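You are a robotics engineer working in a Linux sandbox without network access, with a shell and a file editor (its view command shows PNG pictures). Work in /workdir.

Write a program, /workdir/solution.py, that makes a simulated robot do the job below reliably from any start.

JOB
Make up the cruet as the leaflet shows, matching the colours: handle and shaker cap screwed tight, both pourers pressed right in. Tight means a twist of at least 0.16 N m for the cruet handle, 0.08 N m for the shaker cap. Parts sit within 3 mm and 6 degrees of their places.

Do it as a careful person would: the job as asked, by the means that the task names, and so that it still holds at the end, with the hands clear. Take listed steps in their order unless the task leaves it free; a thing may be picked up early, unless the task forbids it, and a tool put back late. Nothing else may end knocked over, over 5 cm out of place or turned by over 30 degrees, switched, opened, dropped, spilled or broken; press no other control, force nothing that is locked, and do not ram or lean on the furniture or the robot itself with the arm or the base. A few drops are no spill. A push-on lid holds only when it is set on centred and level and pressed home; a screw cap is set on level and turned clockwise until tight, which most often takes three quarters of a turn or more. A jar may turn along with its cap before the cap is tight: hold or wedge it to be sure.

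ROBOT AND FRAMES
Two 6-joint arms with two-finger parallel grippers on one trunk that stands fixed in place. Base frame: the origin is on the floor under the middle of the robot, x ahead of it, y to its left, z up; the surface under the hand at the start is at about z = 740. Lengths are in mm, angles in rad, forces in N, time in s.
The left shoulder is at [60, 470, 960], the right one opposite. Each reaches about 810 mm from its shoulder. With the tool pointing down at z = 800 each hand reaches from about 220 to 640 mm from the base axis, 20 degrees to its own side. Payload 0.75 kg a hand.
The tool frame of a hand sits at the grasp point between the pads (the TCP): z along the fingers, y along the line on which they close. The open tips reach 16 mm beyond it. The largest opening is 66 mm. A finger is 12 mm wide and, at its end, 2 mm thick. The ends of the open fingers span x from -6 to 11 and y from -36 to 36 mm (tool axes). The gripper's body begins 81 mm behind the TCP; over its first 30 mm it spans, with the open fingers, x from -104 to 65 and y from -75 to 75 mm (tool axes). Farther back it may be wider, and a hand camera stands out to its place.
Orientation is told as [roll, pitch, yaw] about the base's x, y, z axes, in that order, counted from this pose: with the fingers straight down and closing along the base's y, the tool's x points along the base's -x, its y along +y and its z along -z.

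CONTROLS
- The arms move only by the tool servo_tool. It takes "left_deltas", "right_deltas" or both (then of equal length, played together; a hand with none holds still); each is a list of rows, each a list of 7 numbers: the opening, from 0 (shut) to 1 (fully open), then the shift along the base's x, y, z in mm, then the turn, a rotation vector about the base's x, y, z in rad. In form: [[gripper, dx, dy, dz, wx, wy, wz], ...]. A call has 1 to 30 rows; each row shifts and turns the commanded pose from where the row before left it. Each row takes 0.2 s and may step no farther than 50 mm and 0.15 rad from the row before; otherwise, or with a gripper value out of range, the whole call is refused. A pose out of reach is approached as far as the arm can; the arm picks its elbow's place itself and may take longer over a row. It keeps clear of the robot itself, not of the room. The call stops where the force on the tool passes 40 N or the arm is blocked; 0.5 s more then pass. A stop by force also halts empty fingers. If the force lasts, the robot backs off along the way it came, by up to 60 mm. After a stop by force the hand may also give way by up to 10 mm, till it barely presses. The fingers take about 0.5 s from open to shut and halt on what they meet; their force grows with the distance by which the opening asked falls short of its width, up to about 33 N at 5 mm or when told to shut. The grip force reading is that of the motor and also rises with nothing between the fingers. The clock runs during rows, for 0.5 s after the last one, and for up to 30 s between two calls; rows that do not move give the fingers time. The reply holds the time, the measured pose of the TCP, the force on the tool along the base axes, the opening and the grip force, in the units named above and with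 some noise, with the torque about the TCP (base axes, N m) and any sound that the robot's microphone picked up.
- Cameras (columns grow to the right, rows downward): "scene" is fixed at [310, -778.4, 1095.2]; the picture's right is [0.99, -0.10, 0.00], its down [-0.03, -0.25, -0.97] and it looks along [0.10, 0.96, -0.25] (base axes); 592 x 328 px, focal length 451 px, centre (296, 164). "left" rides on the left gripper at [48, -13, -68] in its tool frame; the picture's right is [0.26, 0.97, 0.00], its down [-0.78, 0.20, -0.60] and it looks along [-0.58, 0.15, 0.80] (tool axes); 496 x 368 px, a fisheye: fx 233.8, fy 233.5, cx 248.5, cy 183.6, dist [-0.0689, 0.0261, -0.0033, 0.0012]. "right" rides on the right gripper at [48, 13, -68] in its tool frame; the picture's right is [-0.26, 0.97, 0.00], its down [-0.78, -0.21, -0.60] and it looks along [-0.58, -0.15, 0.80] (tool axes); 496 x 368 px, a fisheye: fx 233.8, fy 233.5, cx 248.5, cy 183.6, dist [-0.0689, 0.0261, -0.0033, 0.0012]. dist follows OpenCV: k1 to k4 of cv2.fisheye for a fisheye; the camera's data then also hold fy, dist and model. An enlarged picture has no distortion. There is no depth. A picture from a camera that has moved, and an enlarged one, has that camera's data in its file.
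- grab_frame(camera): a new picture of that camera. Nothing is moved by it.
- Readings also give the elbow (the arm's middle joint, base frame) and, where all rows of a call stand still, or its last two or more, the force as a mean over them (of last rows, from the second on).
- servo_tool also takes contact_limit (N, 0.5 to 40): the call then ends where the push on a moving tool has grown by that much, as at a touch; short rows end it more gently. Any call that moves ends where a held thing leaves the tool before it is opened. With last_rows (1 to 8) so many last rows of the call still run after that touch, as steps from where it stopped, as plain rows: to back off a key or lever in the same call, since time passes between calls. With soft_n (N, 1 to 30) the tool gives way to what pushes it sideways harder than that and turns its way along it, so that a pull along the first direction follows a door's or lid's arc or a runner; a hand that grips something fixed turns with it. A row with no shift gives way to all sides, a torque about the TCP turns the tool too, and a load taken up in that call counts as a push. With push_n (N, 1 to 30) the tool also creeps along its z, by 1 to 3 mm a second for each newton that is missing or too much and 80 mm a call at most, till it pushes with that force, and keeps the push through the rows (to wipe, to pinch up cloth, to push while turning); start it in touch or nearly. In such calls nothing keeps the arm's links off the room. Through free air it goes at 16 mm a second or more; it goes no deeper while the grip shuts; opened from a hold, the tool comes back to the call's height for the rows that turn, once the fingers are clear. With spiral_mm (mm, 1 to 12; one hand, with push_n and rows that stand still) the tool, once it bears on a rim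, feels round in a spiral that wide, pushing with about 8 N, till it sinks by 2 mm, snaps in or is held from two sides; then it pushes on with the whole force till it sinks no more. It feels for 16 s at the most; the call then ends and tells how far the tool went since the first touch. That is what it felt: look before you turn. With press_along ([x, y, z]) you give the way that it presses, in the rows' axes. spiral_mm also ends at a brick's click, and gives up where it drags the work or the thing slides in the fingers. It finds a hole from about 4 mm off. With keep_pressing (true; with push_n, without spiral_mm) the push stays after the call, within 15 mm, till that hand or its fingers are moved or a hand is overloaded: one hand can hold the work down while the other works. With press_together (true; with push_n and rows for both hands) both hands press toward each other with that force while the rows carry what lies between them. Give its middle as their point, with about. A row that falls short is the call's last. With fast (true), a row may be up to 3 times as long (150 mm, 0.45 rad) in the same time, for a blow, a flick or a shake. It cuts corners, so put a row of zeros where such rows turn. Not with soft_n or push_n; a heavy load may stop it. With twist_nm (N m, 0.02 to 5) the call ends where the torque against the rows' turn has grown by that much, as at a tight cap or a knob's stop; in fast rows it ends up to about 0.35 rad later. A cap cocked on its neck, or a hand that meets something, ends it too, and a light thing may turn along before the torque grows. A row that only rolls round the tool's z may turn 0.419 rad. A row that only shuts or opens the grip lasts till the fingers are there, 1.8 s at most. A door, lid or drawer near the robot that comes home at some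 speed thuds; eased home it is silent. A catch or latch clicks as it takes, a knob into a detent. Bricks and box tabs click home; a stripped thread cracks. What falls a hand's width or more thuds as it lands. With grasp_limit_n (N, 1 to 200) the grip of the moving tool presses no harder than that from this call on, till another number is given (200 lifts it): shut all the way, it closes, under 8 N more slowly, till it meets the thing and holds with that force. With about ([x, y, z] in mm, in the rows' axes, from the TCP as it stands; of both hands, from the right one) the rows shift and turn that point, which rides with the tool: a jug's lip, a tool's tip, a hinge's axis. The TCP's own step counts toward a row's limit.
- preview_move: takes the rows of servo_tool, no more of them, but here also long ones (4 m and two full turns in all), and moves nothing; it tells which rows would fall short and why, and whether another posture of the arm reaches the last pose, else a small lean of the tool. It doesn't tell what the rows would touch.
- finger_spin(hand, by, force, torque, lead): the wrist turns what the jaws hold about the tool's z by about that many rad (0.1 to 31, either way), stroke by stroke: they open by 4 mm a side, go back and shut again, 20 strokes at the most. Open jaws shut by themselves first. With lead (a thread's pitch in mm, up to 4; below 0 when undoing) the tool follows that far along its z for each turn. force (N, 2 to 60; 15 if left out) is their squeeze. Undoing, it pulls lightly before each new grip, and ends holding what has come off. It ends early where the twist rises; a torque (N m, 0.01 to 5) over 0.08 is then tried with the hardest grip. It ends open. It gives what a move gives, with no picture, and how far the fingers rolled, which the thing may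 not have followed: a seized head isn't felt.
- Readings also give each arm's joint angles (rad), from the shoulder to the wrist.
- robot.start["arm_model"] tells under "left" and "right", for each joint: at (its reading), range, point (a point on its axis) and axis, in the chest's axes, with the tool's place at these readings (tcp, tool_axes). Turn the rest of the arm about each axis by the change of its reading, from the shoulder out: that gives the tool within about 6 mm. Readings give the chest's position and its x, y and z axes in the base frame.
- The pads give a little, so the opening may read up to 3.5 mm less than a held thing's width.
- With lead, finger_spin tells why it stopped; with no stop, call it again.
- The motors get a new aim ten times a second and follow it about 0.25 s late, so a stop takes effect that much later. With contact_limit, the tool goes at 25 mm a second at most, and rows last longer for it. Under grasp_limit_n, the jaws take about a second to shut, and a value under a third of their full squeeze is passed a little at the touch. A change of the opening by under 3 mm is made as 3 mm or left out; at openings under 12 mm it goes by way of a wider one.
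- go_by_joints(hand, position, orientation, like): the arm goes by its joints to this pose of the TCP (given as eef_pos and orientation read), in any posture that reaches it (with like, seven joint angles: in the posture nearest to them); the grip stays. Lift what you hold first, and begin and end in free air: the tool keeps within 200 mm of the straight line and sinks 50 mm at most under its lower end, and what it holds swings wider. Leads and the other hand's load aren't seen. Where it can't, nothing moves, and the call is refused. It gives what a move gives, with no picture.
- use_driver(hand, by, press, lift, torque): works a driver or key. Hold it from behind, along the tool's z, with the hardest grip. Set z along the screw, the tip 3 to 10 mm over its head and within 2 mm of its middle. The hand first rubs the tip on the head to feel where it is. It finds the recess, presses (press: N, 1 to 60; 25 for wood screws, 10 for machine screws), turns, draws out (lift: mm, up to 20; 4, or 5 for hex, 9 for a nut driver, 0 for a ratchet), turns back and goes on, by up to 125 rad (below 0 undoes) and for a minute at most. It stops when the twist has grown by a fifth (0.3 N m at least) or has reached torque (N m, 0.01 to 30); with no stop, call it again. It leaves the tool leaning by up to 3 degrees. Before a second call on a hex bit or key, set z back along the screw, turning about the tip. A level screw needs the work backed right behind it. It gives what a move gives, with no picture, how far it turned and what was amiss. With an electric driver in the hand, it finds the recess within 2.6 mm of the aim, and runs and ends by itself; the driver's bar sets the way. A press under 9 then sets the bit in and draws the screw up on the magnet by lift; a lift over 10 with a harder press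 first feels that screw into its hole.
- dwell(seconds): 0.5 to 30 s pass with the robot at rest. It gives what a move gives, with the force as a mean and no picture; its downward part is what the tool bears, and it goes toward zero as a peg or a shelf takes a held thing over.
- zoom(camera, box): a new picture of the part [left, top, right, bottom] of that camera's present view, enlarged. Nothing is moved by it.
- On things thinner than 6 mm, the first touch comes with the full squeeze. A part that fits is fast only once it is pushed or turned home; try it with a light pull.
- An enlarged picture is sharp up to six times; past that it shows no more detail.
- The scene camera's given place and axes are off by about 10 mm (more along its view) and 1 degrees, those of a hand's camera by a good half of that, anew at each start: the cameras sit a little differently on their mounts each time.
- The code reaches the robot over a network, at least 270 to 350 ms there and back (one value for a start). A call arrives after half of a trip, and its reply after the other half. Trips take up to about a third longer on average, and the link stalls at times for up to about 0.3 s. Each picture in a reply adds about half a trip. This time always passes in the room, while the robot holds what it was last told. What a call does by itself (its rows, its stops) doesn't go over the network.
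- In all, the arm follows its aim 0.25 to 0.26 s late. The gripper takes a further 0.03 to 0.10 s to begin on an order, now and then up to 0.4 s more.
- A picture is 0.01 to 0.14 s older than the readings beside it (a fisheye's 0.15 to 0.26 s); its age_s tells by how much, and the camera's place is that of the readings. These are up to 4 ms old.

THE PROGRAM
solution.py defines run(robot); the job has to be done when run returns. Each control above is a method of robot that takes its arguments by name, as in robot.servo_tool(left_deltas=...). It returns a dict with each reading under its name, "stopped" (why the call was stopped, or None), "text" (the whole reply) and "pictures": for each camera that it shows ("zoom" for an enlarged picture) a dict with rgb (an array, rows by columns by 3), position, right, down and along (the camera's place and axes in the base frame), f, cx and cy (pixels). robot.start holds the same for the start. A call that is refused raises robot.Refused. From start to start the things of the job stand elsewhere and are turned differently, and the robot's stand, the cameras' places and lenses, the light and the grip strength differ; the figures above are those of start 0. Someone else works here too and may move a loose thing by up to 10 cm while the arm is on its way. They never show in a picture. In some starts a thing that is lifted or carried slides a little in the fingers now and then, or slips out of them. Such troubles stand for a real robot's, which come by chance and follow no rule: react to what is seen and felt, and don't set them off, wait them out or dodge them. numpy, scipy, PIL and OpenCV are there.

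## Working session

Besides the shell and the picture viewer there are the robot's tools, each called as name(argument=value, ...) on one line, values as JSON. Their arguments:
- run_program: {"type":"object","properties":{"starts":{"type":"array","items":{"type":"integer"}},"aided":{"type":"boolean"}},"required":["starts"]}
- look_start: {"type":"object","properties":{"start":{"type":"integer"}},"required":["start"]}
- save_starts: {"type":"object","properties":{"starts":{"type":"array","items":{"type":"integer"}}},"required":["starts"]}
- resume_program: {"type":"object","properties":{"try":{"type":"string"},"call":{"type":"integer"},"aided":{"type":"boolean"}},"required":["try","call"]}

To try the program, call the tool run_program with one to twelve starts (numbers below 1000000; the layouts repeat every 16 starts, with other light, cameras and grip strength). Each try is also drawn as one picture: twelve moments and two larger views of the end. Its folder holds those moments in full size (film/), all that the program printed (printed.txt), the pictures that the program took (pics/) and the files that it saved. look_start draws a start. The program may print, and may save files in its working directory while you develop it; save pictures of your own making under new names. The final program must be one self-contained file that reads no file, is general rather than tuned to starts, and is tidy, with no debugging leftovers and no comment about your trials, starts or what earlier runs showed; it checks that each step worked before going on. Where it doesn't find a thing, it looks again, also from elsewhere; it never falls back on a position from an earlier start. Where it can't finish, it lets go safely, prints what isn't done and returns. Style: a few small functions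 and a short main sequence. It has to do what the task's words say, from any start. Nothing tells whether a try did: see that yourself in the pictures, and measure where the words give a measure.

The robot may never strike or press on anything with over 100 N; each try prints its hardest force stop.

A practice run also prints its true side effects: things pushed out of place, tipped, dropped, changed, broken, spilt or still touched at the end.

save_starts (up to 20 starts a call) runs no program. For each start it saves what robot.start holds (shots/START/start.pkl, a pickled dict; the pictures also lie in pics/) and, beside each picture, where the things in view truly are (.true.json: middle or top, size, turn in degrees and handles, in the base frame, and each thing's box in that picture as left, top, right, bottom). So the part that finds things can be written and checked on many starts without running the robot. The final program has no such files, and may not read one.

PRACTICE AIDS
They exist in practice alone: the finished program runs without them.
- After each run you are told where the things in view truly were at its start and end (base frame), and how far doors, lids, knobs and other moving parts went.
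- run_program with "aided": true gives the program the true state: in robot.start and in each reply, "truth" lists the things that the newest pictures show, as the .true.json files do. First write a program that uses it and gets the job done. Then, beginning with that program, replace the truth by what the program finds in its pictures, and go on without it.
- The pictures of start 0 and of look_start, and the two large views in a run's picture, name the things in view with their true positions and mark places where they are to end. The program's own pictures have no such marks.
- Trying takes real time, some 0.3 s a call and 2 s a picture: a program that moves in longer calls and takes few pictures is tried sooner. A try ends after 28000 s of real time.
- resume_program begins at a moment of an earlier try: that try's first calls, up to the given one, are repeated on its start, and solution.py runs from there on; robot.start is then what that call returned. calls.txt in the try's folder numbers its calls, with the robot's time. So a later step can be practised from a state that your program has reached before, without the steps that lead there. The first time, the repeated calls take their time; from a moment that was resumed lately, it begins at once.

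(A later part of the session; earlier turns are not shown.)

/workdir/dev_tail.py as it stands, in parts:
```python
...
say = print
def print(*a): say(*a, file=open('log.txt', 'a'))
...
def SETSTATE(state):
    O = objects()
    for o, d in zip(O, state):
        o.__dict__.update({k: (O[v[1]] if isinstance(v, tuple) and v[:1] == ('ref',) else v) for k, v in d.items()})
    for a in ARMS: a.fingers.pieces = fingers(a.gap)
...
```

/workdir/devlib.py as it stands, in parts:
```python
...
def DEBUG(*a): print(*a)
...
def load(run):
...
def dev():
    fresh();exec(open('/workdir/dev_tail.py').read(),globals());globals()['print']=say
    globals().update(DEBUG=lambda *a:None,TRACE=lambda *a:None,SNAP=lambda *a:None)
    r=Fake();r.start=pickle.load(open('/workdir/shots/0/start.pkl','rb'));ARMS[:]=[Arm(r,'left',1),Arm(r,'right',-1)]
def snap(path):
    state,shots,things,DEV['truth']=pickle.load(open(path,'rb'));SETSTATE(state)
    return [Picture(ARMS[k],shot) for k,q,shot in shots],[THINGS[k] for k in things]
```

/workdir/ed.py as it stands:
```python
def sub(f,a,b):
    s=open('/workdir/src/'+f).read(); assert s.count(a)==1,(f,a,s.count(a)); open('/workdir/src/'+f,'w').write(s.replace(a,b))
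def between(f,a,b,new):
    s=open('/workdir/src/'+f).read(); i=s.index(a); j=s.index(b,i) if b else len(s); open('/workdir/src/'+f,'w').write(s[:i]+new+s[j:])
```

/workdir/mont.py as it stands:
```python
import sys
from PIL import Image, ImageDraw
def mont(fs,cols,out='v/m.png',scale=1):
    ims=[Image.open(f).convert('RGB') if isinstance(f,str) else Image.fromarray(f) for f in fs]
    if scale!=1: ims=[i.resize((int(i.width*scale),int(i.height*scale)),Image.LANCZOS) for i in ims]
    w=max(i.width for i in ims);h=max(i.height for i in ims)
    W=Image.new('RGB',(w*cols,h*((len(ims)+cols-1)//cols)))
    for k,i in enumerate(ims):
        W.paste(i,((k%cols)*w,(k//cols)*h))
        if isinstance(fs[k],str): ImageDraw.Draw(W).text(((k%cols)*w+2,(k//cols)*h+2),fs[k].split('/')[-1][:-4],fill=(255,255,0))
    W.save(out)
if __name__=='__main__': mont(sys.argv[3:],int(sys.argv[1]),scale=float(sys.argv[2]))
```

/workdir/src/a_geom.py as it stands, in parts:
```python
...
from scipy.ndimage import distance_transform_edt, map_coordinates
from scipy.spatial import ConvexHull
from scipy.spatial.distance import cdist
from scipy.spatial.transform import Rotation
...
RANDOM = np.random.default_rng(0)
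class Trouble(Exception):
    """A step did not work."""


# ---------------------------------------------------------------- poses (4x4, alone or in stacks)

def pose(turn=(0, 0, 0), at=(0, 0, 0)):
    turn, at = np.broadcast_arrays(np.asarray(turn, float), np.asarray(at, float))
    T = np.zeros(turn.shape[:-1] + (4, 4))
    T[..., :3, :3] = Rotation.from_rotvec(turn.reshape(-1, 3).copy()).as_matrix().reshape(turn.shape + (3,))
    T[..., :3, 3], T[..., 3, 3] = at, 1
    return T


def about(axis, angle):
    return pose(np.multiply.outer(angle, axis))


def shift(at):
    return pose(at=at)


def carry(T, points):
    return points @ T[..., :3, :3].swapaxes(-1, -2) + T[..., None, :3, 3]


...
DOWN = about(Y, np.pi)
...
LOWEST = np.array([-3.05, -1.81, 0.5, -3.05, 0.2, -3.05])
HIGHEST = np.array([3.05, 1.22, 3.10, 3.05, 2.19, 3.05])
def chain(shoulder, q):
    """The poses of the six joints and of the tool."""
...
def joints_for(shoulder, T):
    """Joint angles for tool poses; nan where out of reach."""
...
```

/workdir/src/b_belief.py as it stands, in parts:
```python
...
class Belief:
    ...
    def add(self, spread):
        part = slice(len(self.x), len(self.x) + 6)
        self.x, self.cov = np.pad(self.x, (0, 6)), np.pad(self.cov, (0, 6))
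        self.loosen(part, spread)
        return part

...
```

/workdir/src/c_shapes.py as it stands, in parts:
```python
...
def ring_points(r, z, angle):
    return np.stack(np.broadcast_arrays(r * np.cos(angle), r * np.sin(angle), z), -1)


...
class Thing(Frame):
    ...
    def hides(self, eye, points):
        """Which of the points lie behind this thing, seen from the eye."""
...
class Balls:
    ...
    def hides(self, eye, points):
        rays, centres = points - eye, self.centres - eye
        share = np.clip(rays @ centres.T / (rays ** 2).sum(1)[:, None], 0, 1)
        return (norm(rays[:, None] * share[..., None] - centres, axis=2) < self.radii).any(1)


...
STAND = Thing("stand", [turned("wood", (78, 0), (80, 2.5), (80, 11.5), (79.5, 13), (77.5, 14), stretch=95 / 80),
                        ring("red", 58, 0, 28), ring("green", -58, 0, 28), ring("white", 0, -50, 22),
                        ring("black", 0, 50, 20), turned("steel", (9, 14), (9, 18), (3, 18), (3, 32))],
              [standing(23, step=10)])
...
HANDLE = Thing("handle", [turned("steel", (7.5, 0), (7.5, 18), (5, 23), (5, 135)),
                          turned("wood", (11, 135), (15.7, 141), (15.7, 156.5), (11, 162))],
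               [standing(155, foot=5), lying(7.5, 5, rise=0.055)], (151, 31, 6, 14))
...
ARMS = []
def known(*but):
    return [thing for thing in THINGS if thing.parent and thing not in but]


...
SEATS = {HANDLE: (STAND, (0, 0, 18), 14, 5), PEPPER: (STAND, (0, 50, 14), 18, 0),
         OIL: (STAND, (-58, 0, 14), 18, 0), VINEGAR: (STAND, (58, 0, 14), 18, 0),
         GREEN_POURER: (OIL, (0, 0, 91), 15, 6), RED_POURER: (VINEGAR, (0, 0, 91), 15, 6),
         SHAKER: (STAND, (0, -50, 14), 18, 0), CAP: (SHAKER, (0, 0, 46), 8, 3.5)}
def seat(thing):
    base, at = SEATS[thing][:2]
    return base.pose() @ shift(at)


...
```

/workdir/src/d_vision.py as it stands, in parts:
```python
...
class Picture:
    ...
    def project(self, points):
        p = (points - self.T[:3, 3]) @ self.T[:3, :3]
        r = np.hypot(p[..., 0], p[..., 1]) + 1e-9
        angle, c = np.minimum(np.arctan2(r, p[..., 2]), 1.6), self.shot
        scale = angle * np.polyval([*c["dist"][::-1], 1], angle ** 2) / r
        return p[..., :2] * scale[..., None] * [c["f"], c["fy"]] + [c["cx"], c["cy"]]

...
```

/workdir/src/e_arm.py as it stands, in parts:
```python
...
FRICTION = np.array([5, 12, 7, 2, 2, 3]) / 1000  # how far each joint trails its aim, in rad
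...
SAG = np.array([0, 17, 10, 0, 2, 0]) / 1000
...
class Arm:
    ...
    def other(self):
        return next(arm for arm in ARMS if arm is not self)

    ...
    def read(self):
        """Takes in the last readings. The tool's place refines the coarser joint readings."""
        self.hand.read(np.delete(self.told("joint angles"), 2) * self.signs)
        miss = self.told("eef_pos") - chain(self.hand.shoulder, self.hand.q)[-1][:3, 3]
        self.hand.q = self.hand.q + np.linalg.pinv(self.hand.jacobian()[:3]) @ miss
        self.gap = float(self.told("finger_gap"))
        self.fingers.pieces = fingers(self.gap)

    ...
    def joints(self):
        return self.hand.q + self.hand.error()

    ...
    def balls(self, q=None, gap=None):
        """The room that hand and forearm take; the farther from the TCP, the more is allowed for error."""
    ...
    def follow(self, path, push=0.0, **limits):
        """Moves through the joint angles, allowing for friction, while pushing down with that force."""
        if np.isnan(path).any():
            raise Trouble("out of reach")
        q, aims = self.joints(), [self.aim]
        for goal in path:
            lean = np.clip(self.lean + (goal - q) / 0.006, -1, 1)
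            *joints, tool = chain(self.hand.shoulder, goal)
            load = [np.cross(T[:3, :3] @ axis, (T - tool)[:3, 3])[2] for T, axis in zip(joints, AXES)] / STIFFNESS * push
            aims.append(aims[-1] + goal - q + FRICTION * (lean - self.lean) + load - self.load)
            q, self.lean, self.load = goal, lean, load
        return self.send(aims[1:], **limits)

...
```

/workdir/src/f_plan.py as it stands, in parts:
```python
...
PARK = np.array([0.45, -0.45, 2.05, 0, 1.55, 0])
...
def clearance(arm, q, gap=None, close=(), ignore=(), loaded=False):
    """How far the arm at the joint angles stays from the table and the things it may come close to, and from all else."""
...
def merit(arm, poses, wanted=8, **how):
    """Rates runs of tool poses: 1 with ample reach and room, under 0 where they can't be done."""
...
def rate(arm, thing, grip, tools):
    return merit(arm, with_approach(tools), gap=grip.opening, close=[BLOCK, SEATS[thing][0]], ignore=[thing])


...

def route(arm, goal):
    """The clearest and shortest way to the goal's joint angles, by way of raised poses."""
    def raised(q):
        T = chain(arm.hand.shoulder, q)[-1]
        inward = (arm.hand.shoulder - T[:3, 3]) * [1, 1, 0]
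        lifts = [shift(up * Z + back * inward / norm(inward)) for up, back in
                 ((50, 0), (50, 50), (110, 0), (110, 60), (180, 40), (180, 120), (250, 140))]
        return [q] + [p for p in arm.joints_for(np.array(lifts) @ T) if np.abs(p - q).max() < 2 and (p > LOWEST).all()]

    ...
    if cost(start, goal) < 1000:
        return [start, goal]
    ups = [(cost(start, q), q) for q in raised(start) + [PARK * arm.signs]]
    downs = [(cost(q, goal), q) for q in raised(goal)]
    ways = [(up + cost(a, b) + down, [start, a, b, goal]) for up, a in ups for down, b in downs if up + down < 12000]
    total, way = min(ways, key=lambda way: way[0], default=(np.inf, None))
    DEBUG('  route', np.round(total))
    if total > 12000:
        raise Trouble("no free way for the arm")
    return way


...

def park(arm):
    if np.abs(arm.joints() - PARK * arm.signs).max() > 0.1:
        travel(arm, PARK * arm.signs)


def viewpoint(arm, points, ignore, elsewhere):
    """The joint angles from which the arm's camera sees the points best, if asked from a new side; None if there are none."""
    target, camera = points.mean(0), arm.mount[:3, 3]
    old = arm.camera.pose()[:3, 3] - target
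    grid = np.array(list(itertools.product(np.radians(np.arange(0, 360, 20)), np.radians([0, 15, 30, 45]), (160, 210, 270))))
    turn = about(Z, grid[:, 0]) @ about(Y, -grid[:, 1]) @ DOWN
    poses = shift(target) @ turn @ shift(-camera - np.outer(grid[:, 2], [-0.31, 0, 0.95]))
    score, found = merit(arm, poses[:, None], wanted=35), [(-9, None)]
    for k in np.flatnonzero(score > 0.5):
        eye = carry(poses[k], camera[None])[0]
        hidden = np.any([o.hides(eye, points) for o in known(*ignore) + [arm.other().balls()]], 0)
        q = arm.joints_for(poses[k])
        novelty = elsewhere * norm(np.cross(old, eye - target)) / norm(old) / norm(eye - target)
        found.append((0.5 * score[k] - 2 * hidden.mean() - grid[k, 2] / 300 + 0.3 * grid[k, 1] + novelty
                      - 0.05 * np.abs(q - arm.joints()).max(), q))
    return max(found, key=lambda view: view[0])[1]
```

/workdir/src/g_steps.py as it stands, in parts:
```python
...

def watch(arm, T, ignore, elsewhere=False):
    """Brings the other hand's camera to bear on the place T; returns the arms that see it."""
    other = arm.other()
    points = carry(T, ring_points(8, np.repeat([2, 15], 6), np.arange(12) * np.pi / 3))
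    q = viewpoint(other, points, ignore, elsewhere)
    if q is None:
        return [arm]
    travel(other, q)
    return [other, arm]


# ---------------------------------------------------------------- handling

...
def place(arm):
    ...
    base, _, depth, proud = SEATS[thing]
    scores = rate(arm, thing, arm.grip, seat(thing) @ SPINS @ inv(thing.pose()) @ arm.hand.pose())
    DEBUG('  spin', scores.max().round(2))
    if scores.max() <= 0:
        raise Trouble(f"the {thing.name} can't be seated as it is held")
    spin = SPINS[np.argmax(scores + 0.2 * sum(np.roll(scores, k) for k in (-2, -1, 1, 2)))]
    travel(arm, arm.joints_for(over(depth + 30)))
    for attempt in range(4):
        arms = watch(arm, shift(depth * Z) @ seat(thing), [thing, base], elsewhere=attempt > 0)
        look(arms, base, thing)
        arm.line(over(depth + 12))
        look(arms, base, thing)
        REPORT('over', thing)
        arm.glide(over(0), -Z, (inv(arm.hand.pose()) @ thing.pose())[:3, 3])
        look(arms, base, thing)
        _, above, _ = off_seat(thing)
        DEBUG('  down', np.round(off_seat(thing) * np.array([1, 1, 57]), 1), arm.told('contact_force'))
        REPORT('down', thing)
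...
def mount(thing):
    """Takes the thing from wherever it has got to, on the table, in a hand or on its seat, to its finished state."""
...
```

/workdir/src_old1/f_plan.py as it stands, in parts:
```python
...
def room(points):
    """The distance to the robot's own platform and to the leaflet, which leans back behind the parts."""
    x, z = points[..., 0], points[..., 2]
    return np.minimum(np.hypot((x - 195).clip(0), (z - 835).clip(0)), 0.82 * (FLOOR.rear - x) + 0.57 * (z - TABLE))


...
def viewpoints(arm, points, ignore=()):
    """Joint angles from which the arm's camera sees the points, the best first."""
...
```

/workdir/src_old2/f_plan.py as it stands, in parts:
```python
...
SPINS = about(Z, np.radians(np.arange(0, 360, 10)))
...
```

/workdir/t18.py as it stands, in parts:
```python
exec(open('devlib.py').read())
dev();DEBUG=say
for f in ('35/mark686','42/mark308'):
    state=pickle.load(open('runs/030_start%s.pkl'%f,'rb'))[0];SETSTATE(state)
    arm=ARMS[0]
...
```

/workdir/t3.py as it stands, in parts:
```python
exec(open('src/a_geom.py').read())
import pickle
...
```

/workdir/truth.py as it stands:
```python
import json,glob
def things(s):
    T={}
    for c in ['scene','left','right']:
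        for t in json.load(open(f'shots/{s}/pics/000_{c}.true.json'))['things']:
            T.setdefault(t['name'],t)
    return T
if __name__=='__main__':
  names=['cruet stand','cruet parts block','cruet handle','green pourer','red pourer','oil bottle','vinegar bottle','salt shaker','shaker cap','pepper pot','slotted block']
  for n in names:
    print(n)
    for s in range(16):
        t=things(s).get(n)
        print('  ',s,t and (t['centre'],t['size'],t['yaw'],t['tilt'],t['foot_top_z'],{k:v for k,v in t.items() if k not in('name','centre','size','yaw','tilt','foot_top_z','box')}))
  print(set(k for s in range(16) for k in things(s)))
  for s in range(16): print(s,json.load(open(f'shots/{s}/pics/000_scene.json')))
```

View /workdir/v/m.png

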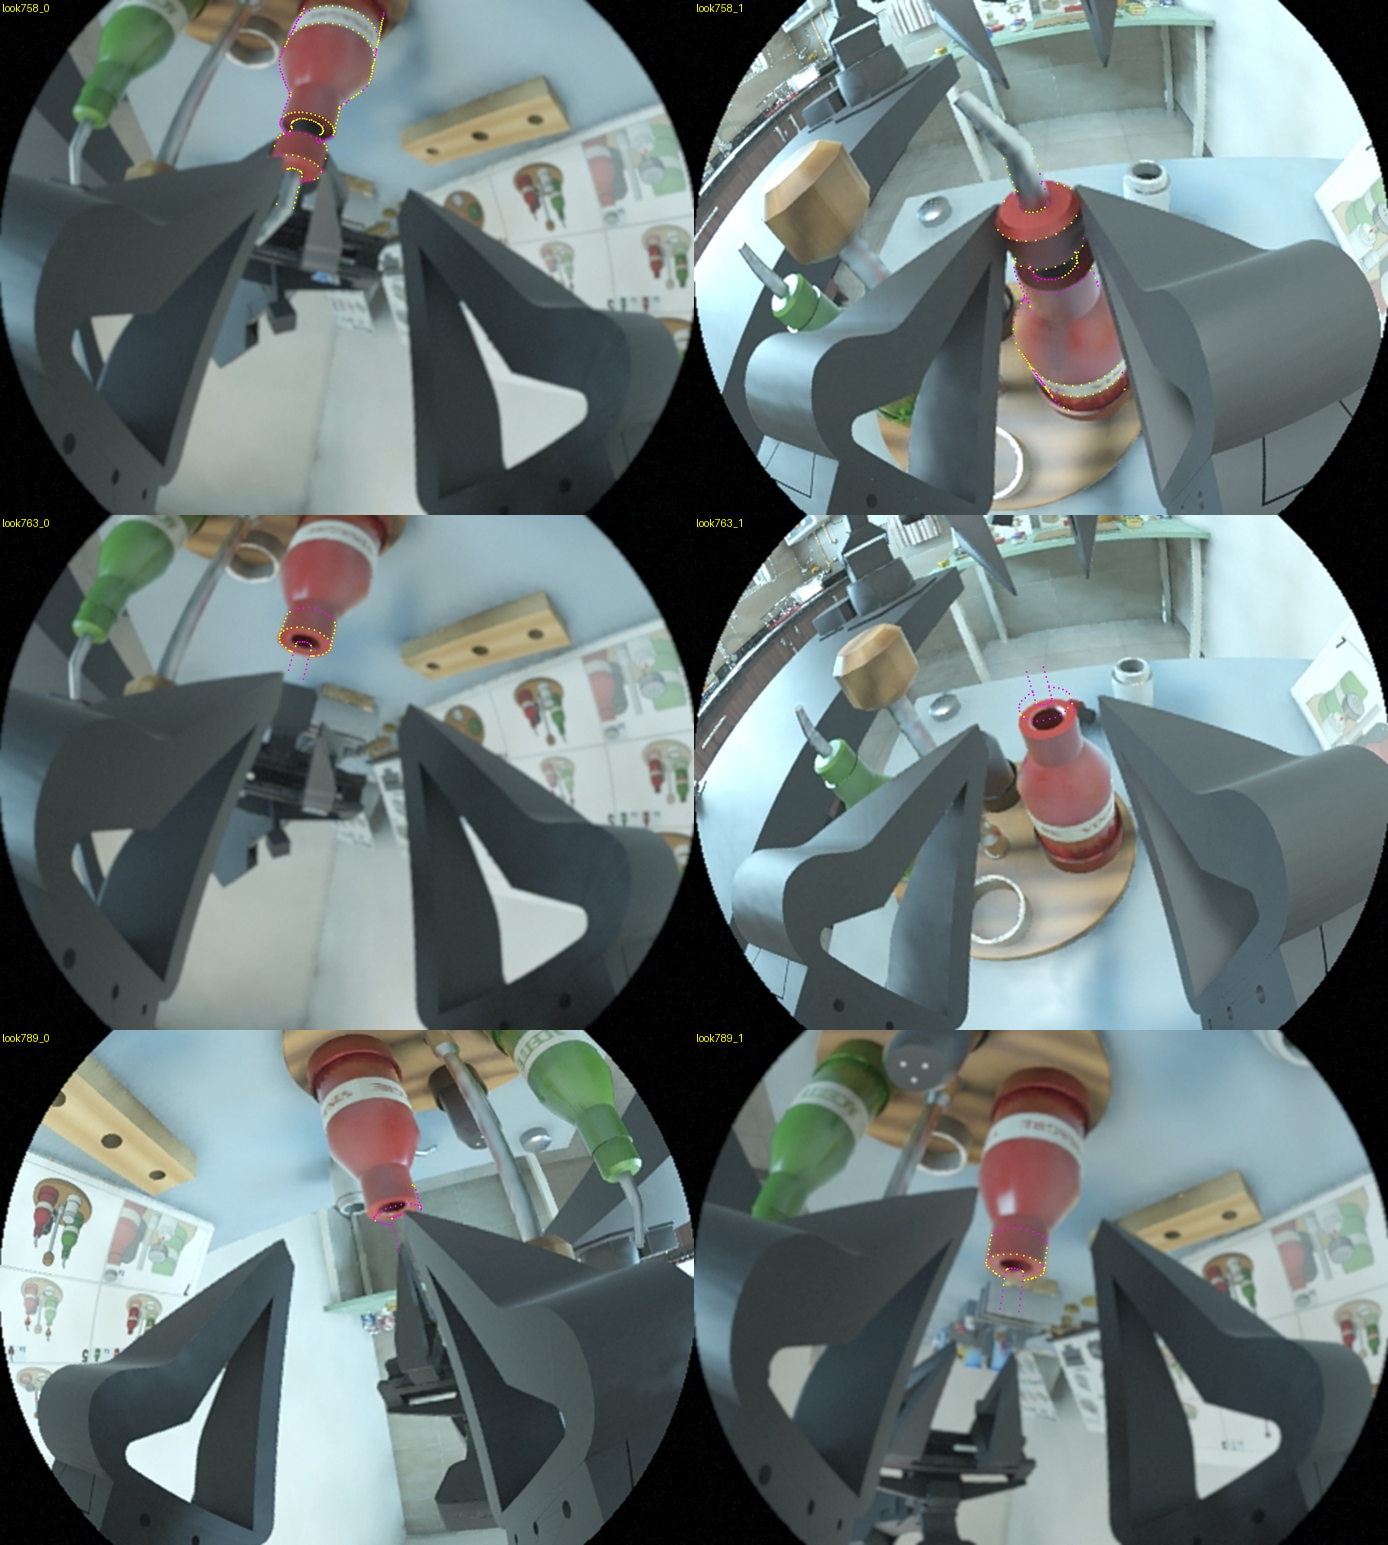

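```bash
cd /workdir; cp -r src src_old4; for n in handle pepper "oil bottle" vinegar "green pourer" "red pourer" "salt shaker" "shaker cap"; do echo -n "$n: "; grep -h "off seat $n" runs/030_start*/log.txt | awk '{printf "%s ", $(NF-1)}'; echo; done; python3 - <<'E'
import pickle
m=pickle.load(open('shots/0/start.pkl','rb'))['arm_model']['left']
print([j['range'] for j in (m['joints'] if 'joints' in m else m)])
E
grep -n "^Trouble\|MARK trouble" runs/030_start*/log.txt | cut -c10-120 | paste - - | cut -c1-150 | grep -v "isn't\|slipped" | head -50
```

```text
handle: 0.6 0.7 0.7 0.9 0.9 0.7 1.0 0.4 0.6 0.4 0.4 0.9 0.8 0.7 0.7 0.9 0.9 0.9 1.2 1.3 1.0 0.8 0.8 0.8 0.7 0.7 0.6 0.6 0.6 0.5 0.5 0.9 1.1 0.9 0.8 1.0 1.1 1.1 1.0 1.1 1.1 1.1 1.0 1.1 1.0 1.0 0.5 0.6 0.5 0.5 1.6 0.7 0.6 0.1 0.1 -0.0 -0.2 0.4 0.6 0.6 1.1 1.2 0.8 1.3 1.0 1.2 1.2 1.2 1.2 0.9 0.9 0.9 0.9 0.9 0.3 0.1 0.2 0.2 0.5 0.4 0.5 0.4 0.5 0.7 0.6 0.6 0.6 0.6 
pepper: -0.2 -0.5 -0.5 0.1 -0.5 1.1 1.2 0.0 -0.4 -0.4 0.1 -0.4 -0.4 2.0 -0.1 -0.5 -0.5 12.4 0.1 -0.3 -0.6 -0.6 -0.0 -0.0 -0.7 -0.7 -0.0 -0.4 0.2 -0.3 -0.6 -0.8 -0.9 -1.1 -1.1 -1.3 -1.5 -1.3 -1.4 
oil bottle: 0.8 1.2 1.2 0.8 1.1 -13.9 0.5 0.9 0.9 0.4 1.3 1.3 0.5 1.3 1.3 0.5 0.8 0.5 0.5 1.0 1.2 1.3 1.3 1.1 1.0 1.1 1.4 1.4 1.7 1.4 1.6 1.5 1.3 1.4 1.4 
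vinegar: 0.4 0.7 0.7 0.9 1.3 2.5 2.1 0.9 1.0 1.0 -0.4 1.4 1.4 0.5 0.9 0.9 0.9 0.9 1.5 1.5 0.5 0.4 -0.1 -0.1 1.2 1.4 1.5 1.2 1.8 1.8 2.0 1.7 1.9 1.8 1.8 
green pourer: -0.2 -0.7 -0.7 -0.4 -0.4 -80.3 -817.5 -0.9 -0.7 -0.7 -0.1 -0.8 -0.8 -0.3 -0.8 -0.8 -0.7 -0.9 -0.5 -0.5 0.1 0.2 -0.3 -0.3 -0.3 -0.5 -0.4 -0.2 -0.4 -0.3 -0.3 -0.3 -0.4 -0.3 -0.3 
red pourer: -0.6 -0.5 -0.5 -0.8 -0.9 -0.5 -1.3 -1.1 -0.7 -0.7 -0.6 -0.9 -0.9 -0.7 -0.8 -0.8 0.2 -0.4 -0.8 -0.8 -9.4 -10.0 -10.2 -10.2 -1.1 -0.4 -0.1 -0.2 -0.3 -0.5 -0.7 -0.6 -0.7 -0.6 -0.6 
salt shaker: 0.1 1.8 1.8 -0.2 -0.3 1.4 1.1 -0.2 1.5 1.5 -0.0 2.1 2.1 -0.0 1.2 1.2 -0.1 -0.1 1.2 1.2 1.0 1.1 2.1 2.1 0.4 3.2 3.2 4.9 7.0 6.5 7.0 7.5 8.9 
shaker cap: -0.1 -0.5 -0.5 0.0 -0.4 -0.4 0.4 -0.7 -0.7 0.8 0.6 0.6 -0.0 -0.5 -0.5 0.2 -0.8 -0.8 0.1 -1.1 -2.6 -4.7 -5.0 -5.6 -6.0 -7.3 -8.4 -9.2 -9.2 
start35/log.txt:378:Trouble: missed the shaker cap	start35/log.txt:379:MARK trouble call 738 t 1503.4
start35/log.txt:442:Trouble: can't find the green pourer	start35/log.txt:443:MARK trouble call 829 t 1720.4
start35/log.txt:502:Trouble: can't find the oil bottle	start35/log.txt:503:MARK trouble call 917 t 1937.0
start35/log.txt:619:Trouble: can't find the green pourer	start35/log.txt:620:MARK trouble call 1064 t 2305.2
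start35/log.txt:676:Trouble: can't find the oil bottle, green pourer	start35/log.txt:677:MARK trouble call 1151 t 2517.0
start35/log.txt:733:Trouble: can't find the oil bottle, green pourer	start35/log.txt:734:MARK trouble call 1240 t 2732.8
start35/log.txt:790:Trouble: can't find the green pourer	start35/log.txt:791:MARK trouble call 1327 t 2938.4
start35/log.txt:847:Trouble: can't find the green pourer	start35/log.txt:848:MARK trouble call 1417 t 3153.8
start35/log.txt:904:Trouble: can't find the green pourer	start35/log.txt:905:MARK trouble call 1503 t 3362.2
start35/log.txt:961:Trouble: can't find the green pourer	start35/log.txt:962:MARK trouble call 1589 t 3574.7
start35/log.txt:1018:Trouble: can't find the green pourer	start35/log.txt:1019:MARK trouble call 1677 t 3790.7
start37/log.txt:90:Trouble: no free way for the arm	start37/log.txt:91:MARK trouble call 207 t 480.0
start38/log.txt:111:Trouble: no free way for the arm	start38/log.txt:112:MARK trouble call 259 t 561.8
start39/log.txt:91:Trouble: no free way for the arm	start39/log.txt:92:MARK trouble call 215 t 490.6
start39/log.txt:123:Trouble: no free way for the arm	start39/log.txt:124:MARK trouble call 265 t 599.1
start39/log.txt:171:Trouble: no free way for the arm	start39/log.txt:172:MARK trouble call 339 t 765.7
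start39/log.txt:254:Trouble: missed the pepper pot	start39/log.txt:255:MARK trouble call 460 t 1040.5
start39/log.txt:284:Trouble: missed the pepper pot	start39/log.txt:285:MARK trouble call 503 t 1145.4
start39/log.txt:314:Trouble: the arm was stopped on its way	start39/log.txt:315:MARK trouble call 539 t 1250.1
start39/log.txt:347:Trouble: missed the pepper pot	start39/log.txt:348:MARK trouble call 581 t 1356.6
start39/log.txt:424:Trouble: no hand can bring the pepper pot to its place	start39/log.txt:425:MARK trouble call 678 t 1605.9
start39/log.txt:448:Trouble: no hand can bring the pepper pot to its place	start39/log.txt:449:MARK trouble call 706 t 1690.8
start39/log.txt:472:Trouble: no hand can bring the pepper pot to its place	start39/log.txt:473:MARK trouble call 734 t 1775.6
start39/log.txt:496:Trouble: no hand can bring the pepper pot to its place	start39/log.txt:497:MARK trouble call 762 t 1859.4
start41/log.txt:89:Trouble: no free way for the arm	start41/log.txt:90:MARK trouble call 221 t 474.2
start42/log.txt:144:Trouble: no free way for the arm	start42/log.txt:145:MARK trouble call 308 t 622.3
start42/log.txt:229:Trouble: no hand can bring the pepper pot to its place	start42/log.txt:230:MARK trouble call 434 t 896.1
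start42/log.txt:253:Trouble: no hand can bring the pepper pot to its place	start42/log.txt:254:MARK trouble call 463 t 976.7
start42/log.txt:277:Trouble: no hand can bring the pepper pot to its place	start42/log.txt:278:MARK trouble call 492 t 1058.0
start42/log.txt:301:Trouble: no hand can bring the pepper pot to its place	start42/log.txt:302:MARK trouble call 521 t 1139.9
start42/log.txt:325:Trouble: no hand can bring the pepper pot to its place	start42/log.txt:326:MARK trouble call 550 t 1222.9
start42/log.txt:349:Trouble: no hand can bring the pepper pot to its place	start42/log.txt:350:MARK trouble call 579 t 1306.3
start42/log.txt:373:Trouble: no hand can bring the pepper pot to its place	start42/log.txt:374:MARK trouble call 608 t 1389.6
start42/log.txt:397:Trouble: no hand can bring the pepper pot to its place	start42/log.txt:398:MARK trouble call 637 t 1472.3
start42/log.txt:421:Trouble: no hand can bring the pepper pot to its place	start42/log.txt:422:MARK trouble call 666 t 1556.2
start42/log.txt:445:Trouble: no hand can bring the pepper pot to its place	start42/log.txt:446:MARK trouble call 695 t 1640.0
start42/log.txt:469:Trouble: no hand can bring the pepper pot to its place	start42/log.txt:470:MARK trouble call 724 t 1723.3
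start42/log.txt:493:Trouble: no hand can bring the pepper pot to its place	start42/log.txt:494:MARK trouble call 753 t 1805.4
start44/log.txt:146:Trouble: no free way for the arm	start44/log.txt:147:MARK trouble call 322 t 675.7
start44/log.txt:170:Trouble: no free way for the arm	start44/log.txt:171:MARK trouble call 340 t 719.6
start44/log.txt:207:Trouble: no free way for the arm	start44/log.txt:208:MARK trouble call 389 t 837.3
start44/log.txt:231:Trouble: no free way for the arm	start44/log.txt:232:MARK trouble call 407 t 881.9
start44/log.txt:268:Trouble: no free way for the arm	start44/log.txt:269:MARK trouble call 458 t 999.8
start44/log.txt:292:Trouble: no free way for the arm	start44/log.txt:293:MARK trouble call 476 t 1044.3
start44/log.txt:514:Trouble: no hand can bring the shaker cap to its place	start44/log.txt:515:MARK trouble call 882 t 1885.9
start45/log.txt:88:Trouble: no free way for the arm	start45/log.txt:89:MARK trouble call 208 t 480.7
start45/log.txt:143:Trouble: no free way for the arm	start45/log.txt:144:MARK trouble call 294 t 653.2
start46/log.txt:22:Trouble: no hand can bring the handle to its place	start46/log.txt:23:MARK trouble call 30 t 72.5
start46/log.txt:45:Trouble: no hand can bring the handle to its place	start46/log.txt:46:MARK trouble call 58 t 157.9
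start46/log.txt:68:Trouble: no hand can bring the handle to its place	start46/log.txt:69:MARK trouble call 86 t 230.5Traceback (most recent call last):
  File "<stdin>", line 3, in <module>
TypeError: string indices must be integers, not 'str'
```

```bash
cd /workdir; python3 - <<'E'
import pickle
m=pickle.load(open('shots/0/start.pkl','rb'))['arm_model']['left']
print({k:(v['range'] if isinstance(v,dict) else '') for k,v in (m['joints'] if 'joints' in m else m).items()})
E
python3 - <<'E'
exec(open('ed.py').read())
sub('a_geom.py','from scipy.spatial import ConvexHull\n','from scipy.sparse.csgraph import dijkstra\nfrom scipy.spatial import ConvexHull\n')
between('f_plan.py','def route(arm, goal):','def park(arm):','''def waypoints(arm, start, goal):
    """Joint angles to pass through: both ends, raised poses over them, and clear ones strewn in between."""
    found = [start, goal, PARK * arm.signs]
    for q in (start, goal):
        T = chain(arm.hand.shoulder, q)[-1]
        inward = (arm.hand.shoulder - T[:3, 3]) * [1, 1, 0]
        lifts = [shift(up * Z + back * inward / norm(inward)) for up, back in
                 ((25, 0), (50, 0), (0, 50), (50, 50), (110, 0), (110, 60), (180, 40), (180, 120), (250, 140))]
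        found += [p.clip(LOWEST, HIGHEST) for p in arm.joints_for(np.array(lifts) @ T) if np.abs(p - q).max() < 2]
    blends = RANDOM.dirichlet([0.1] * len(found), 60) @ found + RANDOM.normal(size=(60, 6)) * [0.15, 0.15, 0.15, 0.3, 0.3, 0.3]
    blends = blends.clip(LOWEST, HIGHEST)
    return np.vstack([found, blends[np.minimum(*clearance(arm, blends, loaded=True)) > 30][:25]])


def route(arm, goal):
    """The clearest and shortest way to the goal's joint angles. The farther from its ends, the more room is wanted."""
    def lack(a, b):
        q = np.linspace(a, b, int(np.abs(b - a).max() / 0.06) + 5)
        tips = chain(arm.hand.shoulder, q)[-1][:, :3, 3]
        wanted = (at_ends - 1 + 0.2 * cdist(tips, ends)).min(1).clip(None, 30)
        return ((wanted - np.minimum(*clearance(arm, q, loaded=True))) / (wanted.clip(0) + 6)).max().clip(0)

    nodes = waypoints(arm, arm.joints(), goal)
    ends = chain(arm.hand.shoulder, nodes[:2])[-1][:, :3, 3]
    at_ends = np.minimum(*clearance(arm, nodes[:2], loaded=True))
    cost, tested = 0.1 + cdist(*[nodes * [1, 1, 1, 0.5, 0.5, 0.3]] * 2), set()
    while True:
        total, onward = dijkstra(cost, indices=1, return_predecessors=True)
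        if total[0] > 45:
            raise Trouble("no free way for the arm")
        way = [0]
        while way[-1] != 1:
            way.append(onward[way[-1]])
        new = [sorted(leg) for leg in zip(way, way[1:]) if frozenset(leg) not in tested]
        if not new:
            DEBUG('  route', total[0].round(1), len(way), len(tested))
            return nodes[way]
        a, b = min(new)
        tested.add(frozenset((a, b)))
        cost[a, b] = cost[b, a] = cost[a, b] + 60 * lack(nodes[a], nodes[b])


def travel(arm, goal):
    if np.isnan(goal).any():
        raise Trouble("out of reach")
    way = route(arm, goal)
    path = np.vstack([np.linspace(a, b, int(np.abs(b - a).max() / 0.06) + 2)[1:] for a, b in zip(way, way[1:])])
    for stretch in np.array_split(path, 1 + len(path) // 28):
        arm.aim = arm.hand.q - SAG + FRICTION * arm.lean
        if arm.follow(stretch) or norm((chain(arm.hand.shoulder, stretch[-1])[-1] - arm.hand.pose())[:3, 3]) > 40:
            raise Trouble("the arm was stopped on its way")


''')
between('f_plan.py','def viewpoint(',None,'''def viewpoints(arm, points, ignore, elsewhere):
    """Joint angles from which the arm's camera sees the points, the best first; if asked, from a new side."""
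    target, camera = points.mean(0), arm.mount[:3, 3]
    old = arm.camera.pose()[:3, 3] - target
    grid = np.array(list(itertools.product(np.radians(np.arange(0, 360, 20)), np.radians([0, 15, 30, 45]), (160, 210, 270))))
    turn = about(Z, grid[:, 0]) @ about(Y, -grid[:, 1]) @ DOWN
    poses = shift(target) @ turn @ shift(-camera - np.outer(grid[:, 2], [-0.31, 0, 0.95]))
    score, found = merit(arm, poses[:, None], wanted=35), []
    for k in np.flatnonzero(score > 0.5):
        eye = carry(poses[k], camera[None])[0]
        hidden = np.any([o.hides(eye, points) for o in known(*ignore) + [arm.other().balls()]], 0)
        q = arm.joints_for(poses[k])
        novelty = elsewhere * norm(np.cross(old, eye - target)) / norm(old) / norm(eye - target)
        found.append((0.5 * score[k] - 2 * hidden.mean() - grid[k, 2] / 300 + 0.3 * grid[k, 1] + novelty
                      - 0.05 * np.abs(q - arm.joints()).max(), q))
    return [q for _, q in sorted(found, key=lambda view: -view[0])]
''')
between('g_steps.py','def watch(','# ---------------------------------------------------------------- handling','''def watch(arm, T, ignore, elsewhere=False):
    """Brings the arm's camera to bear on the place T; tells whether it could."""
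    points = carry(T, ring_points(8, np.repeat([2, 15], 6), np.arange(12) * np.pi / 3))
    for q in viewpoints(arm, points, ignore, elsewhere)[:12:3]:
        with contextlib.suppress(NoWay):
            travel(arm, q)
            return True
    return False


''')
sub('a_geom.py','''    """A step did not work."""
''','''    """A step did not work."""


class NoWay(Trouble):
    """A move was not begun, for want of room."""
''')
sub('f_plan.py','raise Trouble("no free way for the arm")','raise NoWay("no free way for the arm")')
sub('g_steps.py','''        arms = watch(arm, shift(depth * Z) @ seat(thing), [thing, base], elsewhere=attempt > 0)
''','''        watched = watch(arm.other(), shift(depth * Z) @ seat(thing), [thing, base], elsewhere=attempt > 0)
        arms = [arm.other(), arm] if watched else [arm]
''')
sub('e_arm.py','''        for goal in path:
            lean =''','''        for goal in np.clip(path, LOWEST - 0.02, HIGHEST + 0.02):
            lean =''')
E
cat > t19.py <<'E'
exec(open('devlib.py').read())
dev();DEBUG=say
for f in '37/mark207 38/mark259 39/mark215 39/mark265 39/mark339 41/mark221 42/mark308 44/mark322 44/mark340 44/mark389 45/mark208 45/mark294'.split():
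    state=pickle.load(open('runs/030_start%s.pkl'%f,'rb'))[0];SETSTATE(state)
    held=[a for a in ARMS if a.held()]
    t0=time.time()
    try:
        if held:
            arm=held[0];thing=arm.held();base,_,depth,_=SEATS[thing]
            scores = rate(arm, thing, arm.grip, seat(thing) @ SPINS @ inv(thing.pose()) @ arm.hand.pose())
            spin = SPINS[np.argmax(scores + 0.2 * sum(np.roll(scores, k) for k in (-2, -1, 1, 2)))]
            goal=arm.joints_for(shift((depth+30) * Z) @ seat(thing) @ spin @ inv(thing.pose()) @ arm.hand.pose())
            say(f,thing.name,arm.name,arm.joints().round(2),goal.round(2),np.round(clearance(arm,np.array([arm.joints(),goal]),loaded=True)).ravel())
            way=route(arm,goal)
            say([chain(arm.hand.shoulder,q)[-1][:3,3].round().tolist() for q in way])
        else:
            for arm in ARMS:
                T=HANDLE.pose();points = carry(T, ring_points(8, np.repeat([2, 15], 6), np.arange(12) * np.pi / 3))
                q=viewpoints(arm,points,[HANDLE,STAND],False);say(f,arm.name,len(q))
                if q: route(arm,q[0])
    except Trouble as e: say(e)
    say('%.1fs'%(time.time()-t0))
E
python3 t19.py
```

```text
{'at': '', 'range': '', 'point': '', 'axis': '', 'slides': '', 'tcp': '', 'tool_axes': ''}
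37/mark207 left 92
  route 1.1 3 11
37/mark207 right 15
  route 26.0 4 137
0.9s
38/mark259 pepper pot left [-1.12  0.82  1.11 -0.17  1.01 -2.44] [-0.74  0.89  0.87 -0.32  1.39 -1.43] [34. 62. 24. 11.]
  route 1.6 4 71
[[288.0, -68.0, 826.0], [288.0, -68.0, 876.0], [513.0, 108.0, 1133.0], [436.0, 45.0, 853.0]]
0.5s
39/mark215 left 74
  route 1.5 3 34
39/mark215 right 14
  route 22.5 3 89
0.7s
39/mark265 left 72
  route 1.4 4 36
39/mark265 right 14
  route 17.5 4 92
0.7s
39/mark339 pepper pot left [-1.18  0.95  0.97 -0.19  0.63 -2.77] [-0.66  0.8   1.17 -0.67  1.12 -1.46] [36. 62. 27. 16.]
  route 11.5 4 145
[[296.0, -161.0, 818.0], [303.0, -138.0, 1125.0], [525.0, 127.0, 926.0], [434.0, 41.0, 844.0]]
0.9s
41/mark221 left 14
  route 29.1 4 193
41/mark221 right 64
  route 1.0 3 16
1.1s
42/mark308 pepper pot left [-1.05  1.01  0.87 -0.18  0.58 -2.82] [-0.56  0.87  1.05 -0.72  1.13 -1.51] [37. 62. 26. 19.]
  route 12.0 5 153
[[388.0, -145.0, 823.0], [357.0, -108.0, 947.0], [523.0, 75.0, 992.0], [526.0, 220.0, 939.0], [489.0, 58.0, 847.0]]
1.0s
44/mark322 pepper pot right [ 0.57  0.28  2.33  1.69  0.54 -2.38] [ 1.32  0.86  1.16 -0.99  1.15  1.8 ] [40. 62. 34. 21.]
  route 36.3 4 238
[[334.0, -174.0, 832.0], [374.0, -177.0, 859.0], [304.0, -22.0, 874.0], [350.0, 39.0, 853.0]]
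2.5s
44/mark340 pepper pot right [ 0.45 -0.46  2.04 -0.    1.56  0.01] [ 1.32  0.86  1.16 -0.99  1.15  1.79] [263.  62. 170.  21.]
  route 14.1 3 89
[[259.0, -376.0, 1053.0], [357.0, 91.0, 1078.0], [350.0, 39.0, 853.0]]
0.6s
44/mark389 pepper pot right [-0.27  0.18  2.5   1.08  0.91 -2.55] [ 1.28  0.86  1.1  -0.85  1.14  1.71] [44. 62. 60. 14.]
  route 3.5 4 78
[[323.0, -398.0, 833.0], [285.0, -183.0, 872.0], [278.0, 56.0, 894.0], [356.0, 39.0, 851.0]]
0.9s
45/mark208 left 106
  route 1.3 4 30
45/mark208 right 11
  route 21.0 3 89
0.8s
45/mark294 pepper pot left [-0.95  0.89  1.01 -0.14  0.83  0.35] [-0.63  0.72  1.22 -0.39  1.4   2.12] [35. 62. 33. 18.]
  route 1.5 3 49
[[415.0, -58.0, 828.0], [459.0, 203.0, 1064.0], [409.0, 119.0, 854.0]]
0.4s
```

```bash
cd /workdir; python3 - <<'E'
exec(open('ed.py').read())
between('f_plan.py','def waypoints(','def travel(','''def waypoints(arm, ends):
    """Joint angles to pass through: the ends, then clear ones over and about them, and blends of those."""
    lifts = RANDOM.uniform([-1, -1, 0], [1, 1, 2], (40, 3)) * np.linspace(30, 160, 40)[:, None]
    lifts = shift(np.vstack([np.outer([25, 50, 110, 180], Z), lifts]))
    found = [PARK * arm.signs] + [p for q in ends for p in arm.joints_for(lifts @ chain(arm.hand.shoulder, q)[-1])
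                                  if np.abs(p - q).max() < 2]
    share = RANDOM.random((40, 6))
    blends = share * RANDOM.choice(found, 40) + (1 - share) * np.where(np.arange(40)[:, None] % 2, found[0], RANDOM.choice(found, 40))
    found = np.vstack([found, blends]).clip(LOWEST, HIGHEST)
    return np.vstack([ends, found[np.minimum(*clearance(arm, found, loaded=True)) > 12]])


def route(arm, goal):
    """The clearest and shortest way to the goal's joint angles. The farther from its ends, the more room is wanted."""
    def lack(a, b):
        q = np.linspace(a, b, int(np.abs(b - a).max() / 0.06) + 5)
        tips = chain(arm.hand.shoulder, q)[-1][:, :3, 3]
        wanted = (at_ends - 1 + 0.12 * cdist(tips, ends)).min(1).clip(None, 30)
        return ((wanted - np.minimum(*clearance(arm, q, loaded=True))) / (wanted.clip(0) + 6)).max().clip(0)

    nodes = waypoints(arm, np.array([arm.joints(), goal]))
    ends = chain(arm.hand.shoulder, nodes[:2])[-1][:, :3, 3]
    at_ends = np.minimum(*clearance(arm, nodes[:2], loaded=True)).clip(None, 20)
    cost, tested = 0.1 + cdist(*[nodes * [1, 1, 1, 0.5, 0.5, 0.3]] * 2), set()
    for _ in range(2500):
        total, onward = dijkstra(cost, indices=1, return_predecessors=True)
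        way = [0]
        while way[-1] != 1:
            way.append(onward[way[-1]])
        new = sorted({tuple(sorted(leg)) for leg in zip(way, way[1:])} - tested)
        if total[0] > 45:
            break
        if not new:
            DEBUG('  route', total[0].round(1), len(way), len(tested), len(nodes))
            return nodes[way]
        tested.add(new[0])
        cost[new[0]] = cost[new[0][::-1]] = cost[new[0]] + 120 * lack(*nodes[list(new[0])]) ** 2
    raise NoWay("no free way for the arm")


''')
E
python3 t19.py
```

```text
37/mark207 left 92
  route 1.2 3 67 101
37/mark207 right 15
  route 2.2 3 72 99
1.0s
38/mark259 pepper pot left [-1.12  0.82  1.11 -0.17  1.01 -2.44] [-0.74  0.89  0.87 -0.32  1.39 -1.43] [34. 62. 24. 11.]
  route 1.2 4 106 83
[[288.0, -68.0, 826.0], [272.0, -77.0, 907.0], [471.0, 44.0, 949.0], [436.0, 45.0, 853.0]]
0.9s
39/mark215 left 74
  route 1.3 3 80 92
39/mark215 right 14
  route 6.3 4 242 96
2.1s
39/mark265 left 72
  route 1.2 3 24 96
39/mark265 right 14
  route 3.8 3 238 97
1.7s
39/mark339 pepper pot left [-1.18  0.95  0.97 -0.19  0.63 -2.77] [-0.66  0.8   1.17 -0.67  1.12 -1.46] [36. 62. 27. 16.]
  route 1.6 4 259 101
[[296.0, -161.0, 818.0], [348.0, -62.0, 1075.0], [472.0, 59.0, 899.0], [434.0, 41.0, 844.0]]
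2.1s
41/mark221 left 14
  route 2.3 3 202 93
41/mark221 right 64
  route 0.8 3 6 83
1.4s
42/mark308 pepper pot left [-1.05  1.01  0.87 -0.18  0.58 -2.82] [-0.56  0.87  1.05 -0.72  1.13 -1.51] [37. 62. 26. 19.]
  route 2.1 6 470 86
[[388.0, -145.0, 823.0], [322.0, -169.0, 872.0], [351.0, -138.0, 911.0], [513.0, -38.0, 1029.0], [513.0, 78.0, 877.0], [489.0, 58.0, 847.0]]
3.5s
44/mark322 pepper pot right [ 0.57  0.28  2.33  1.69  0.54 -2.38] [ 1.32  0.86  1.16 -0.99  1.15  1.8 ] [40. 62. 34. 21.]
  route 3.0 4 146 102
[[334.0, -174.0, 832.0], [314.0, -71.0, 981.0], [300.0, 33.0, 884.0], [350.0, 39.0, 853.0]]
2.1s
44/mark340 pepper pot right [ 0.45 -0.46  2.04 -0.    1.56  0.01] [ 1.32  0.86  1.16 -0.99  1.15  1.79] [263.  62. 170.  21.]
  route 2.6 4 273 114
[[259.0, -376.0, 1053.0], [281.0, -5.0, 981.0], [305.0, 51.0, 926.0], [350.0, 39.0, 853.0]]
2.2s
44/mark389 pepper pot right [-0.27  0.18  2.5   1.08  0.91 -2.55] [ 1.28  0.86  1.1  -0.85  1.14  1.71] [44. 62. 60. 14.]
  route 3.9 5 571 102
[[323.0, -398.0, 833.0], [378.0, -369.0, 954.0], [356.0, 39.0, 1031.0], [339.0, 45.0, 856.0], [356.0, 39.0, 851.0]]
8.2s
45/mark208 left 106
  route 1.2 3 23 108
45/mark208 right 11
  route 2.1 3 52 103
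0.6s
45/mark294 pepper pot left [-0.95  0.89  1.01 -0.14  0.83  0.35] [-0.63  0.72  1.22 -0.39  1.4   2.12] [35. 62. 33. 18.]
  route 1.2 3 31 96
[[415.0, -58.0, 828.0], [421.0, 128.0, 918.0], [409.0, 119.0, 854.0]]
0.3s
```

```bash
cd /workdir; cat > t20.py <<'E'
exec(open('devlib.py').read())
dev();ims=[]
for f in ['44/snap733','44/snap750','44/snap758','44/snap684']:
    pics,things=snap('runs/030_start%s.pkl'%f)
    for p in pics[:1]:
        t=things[-1];u=p.project(carry(t.pose(),np.array([[0,0,10.]])))[0].astype(int)
        im=(255*(p.shot['rgb']/255)**.55).astype(np.uint8);im=np.pad(im,((40,40),(40,40),(0,0)))
        ims.append(cv2.resize(im[u[1]:u[1]+80,u[0]:u[0]+80],None,fx=6,fy=6,interpolation=cv2.INTER_CUBIC))
mont(ims,4,scale=.8)
E
python3 t20.py
```

```text
numpy/_core/fromnumeric.py:3860: RuntimeWarning: Mean of empty slice.
  return _methods._mean(a, axis=axis, dtype=dtype,
numpy/_core/_methods.py:136: RuntimeWarning: invalid value encountered in divide
  ret = um.true_divide(
```

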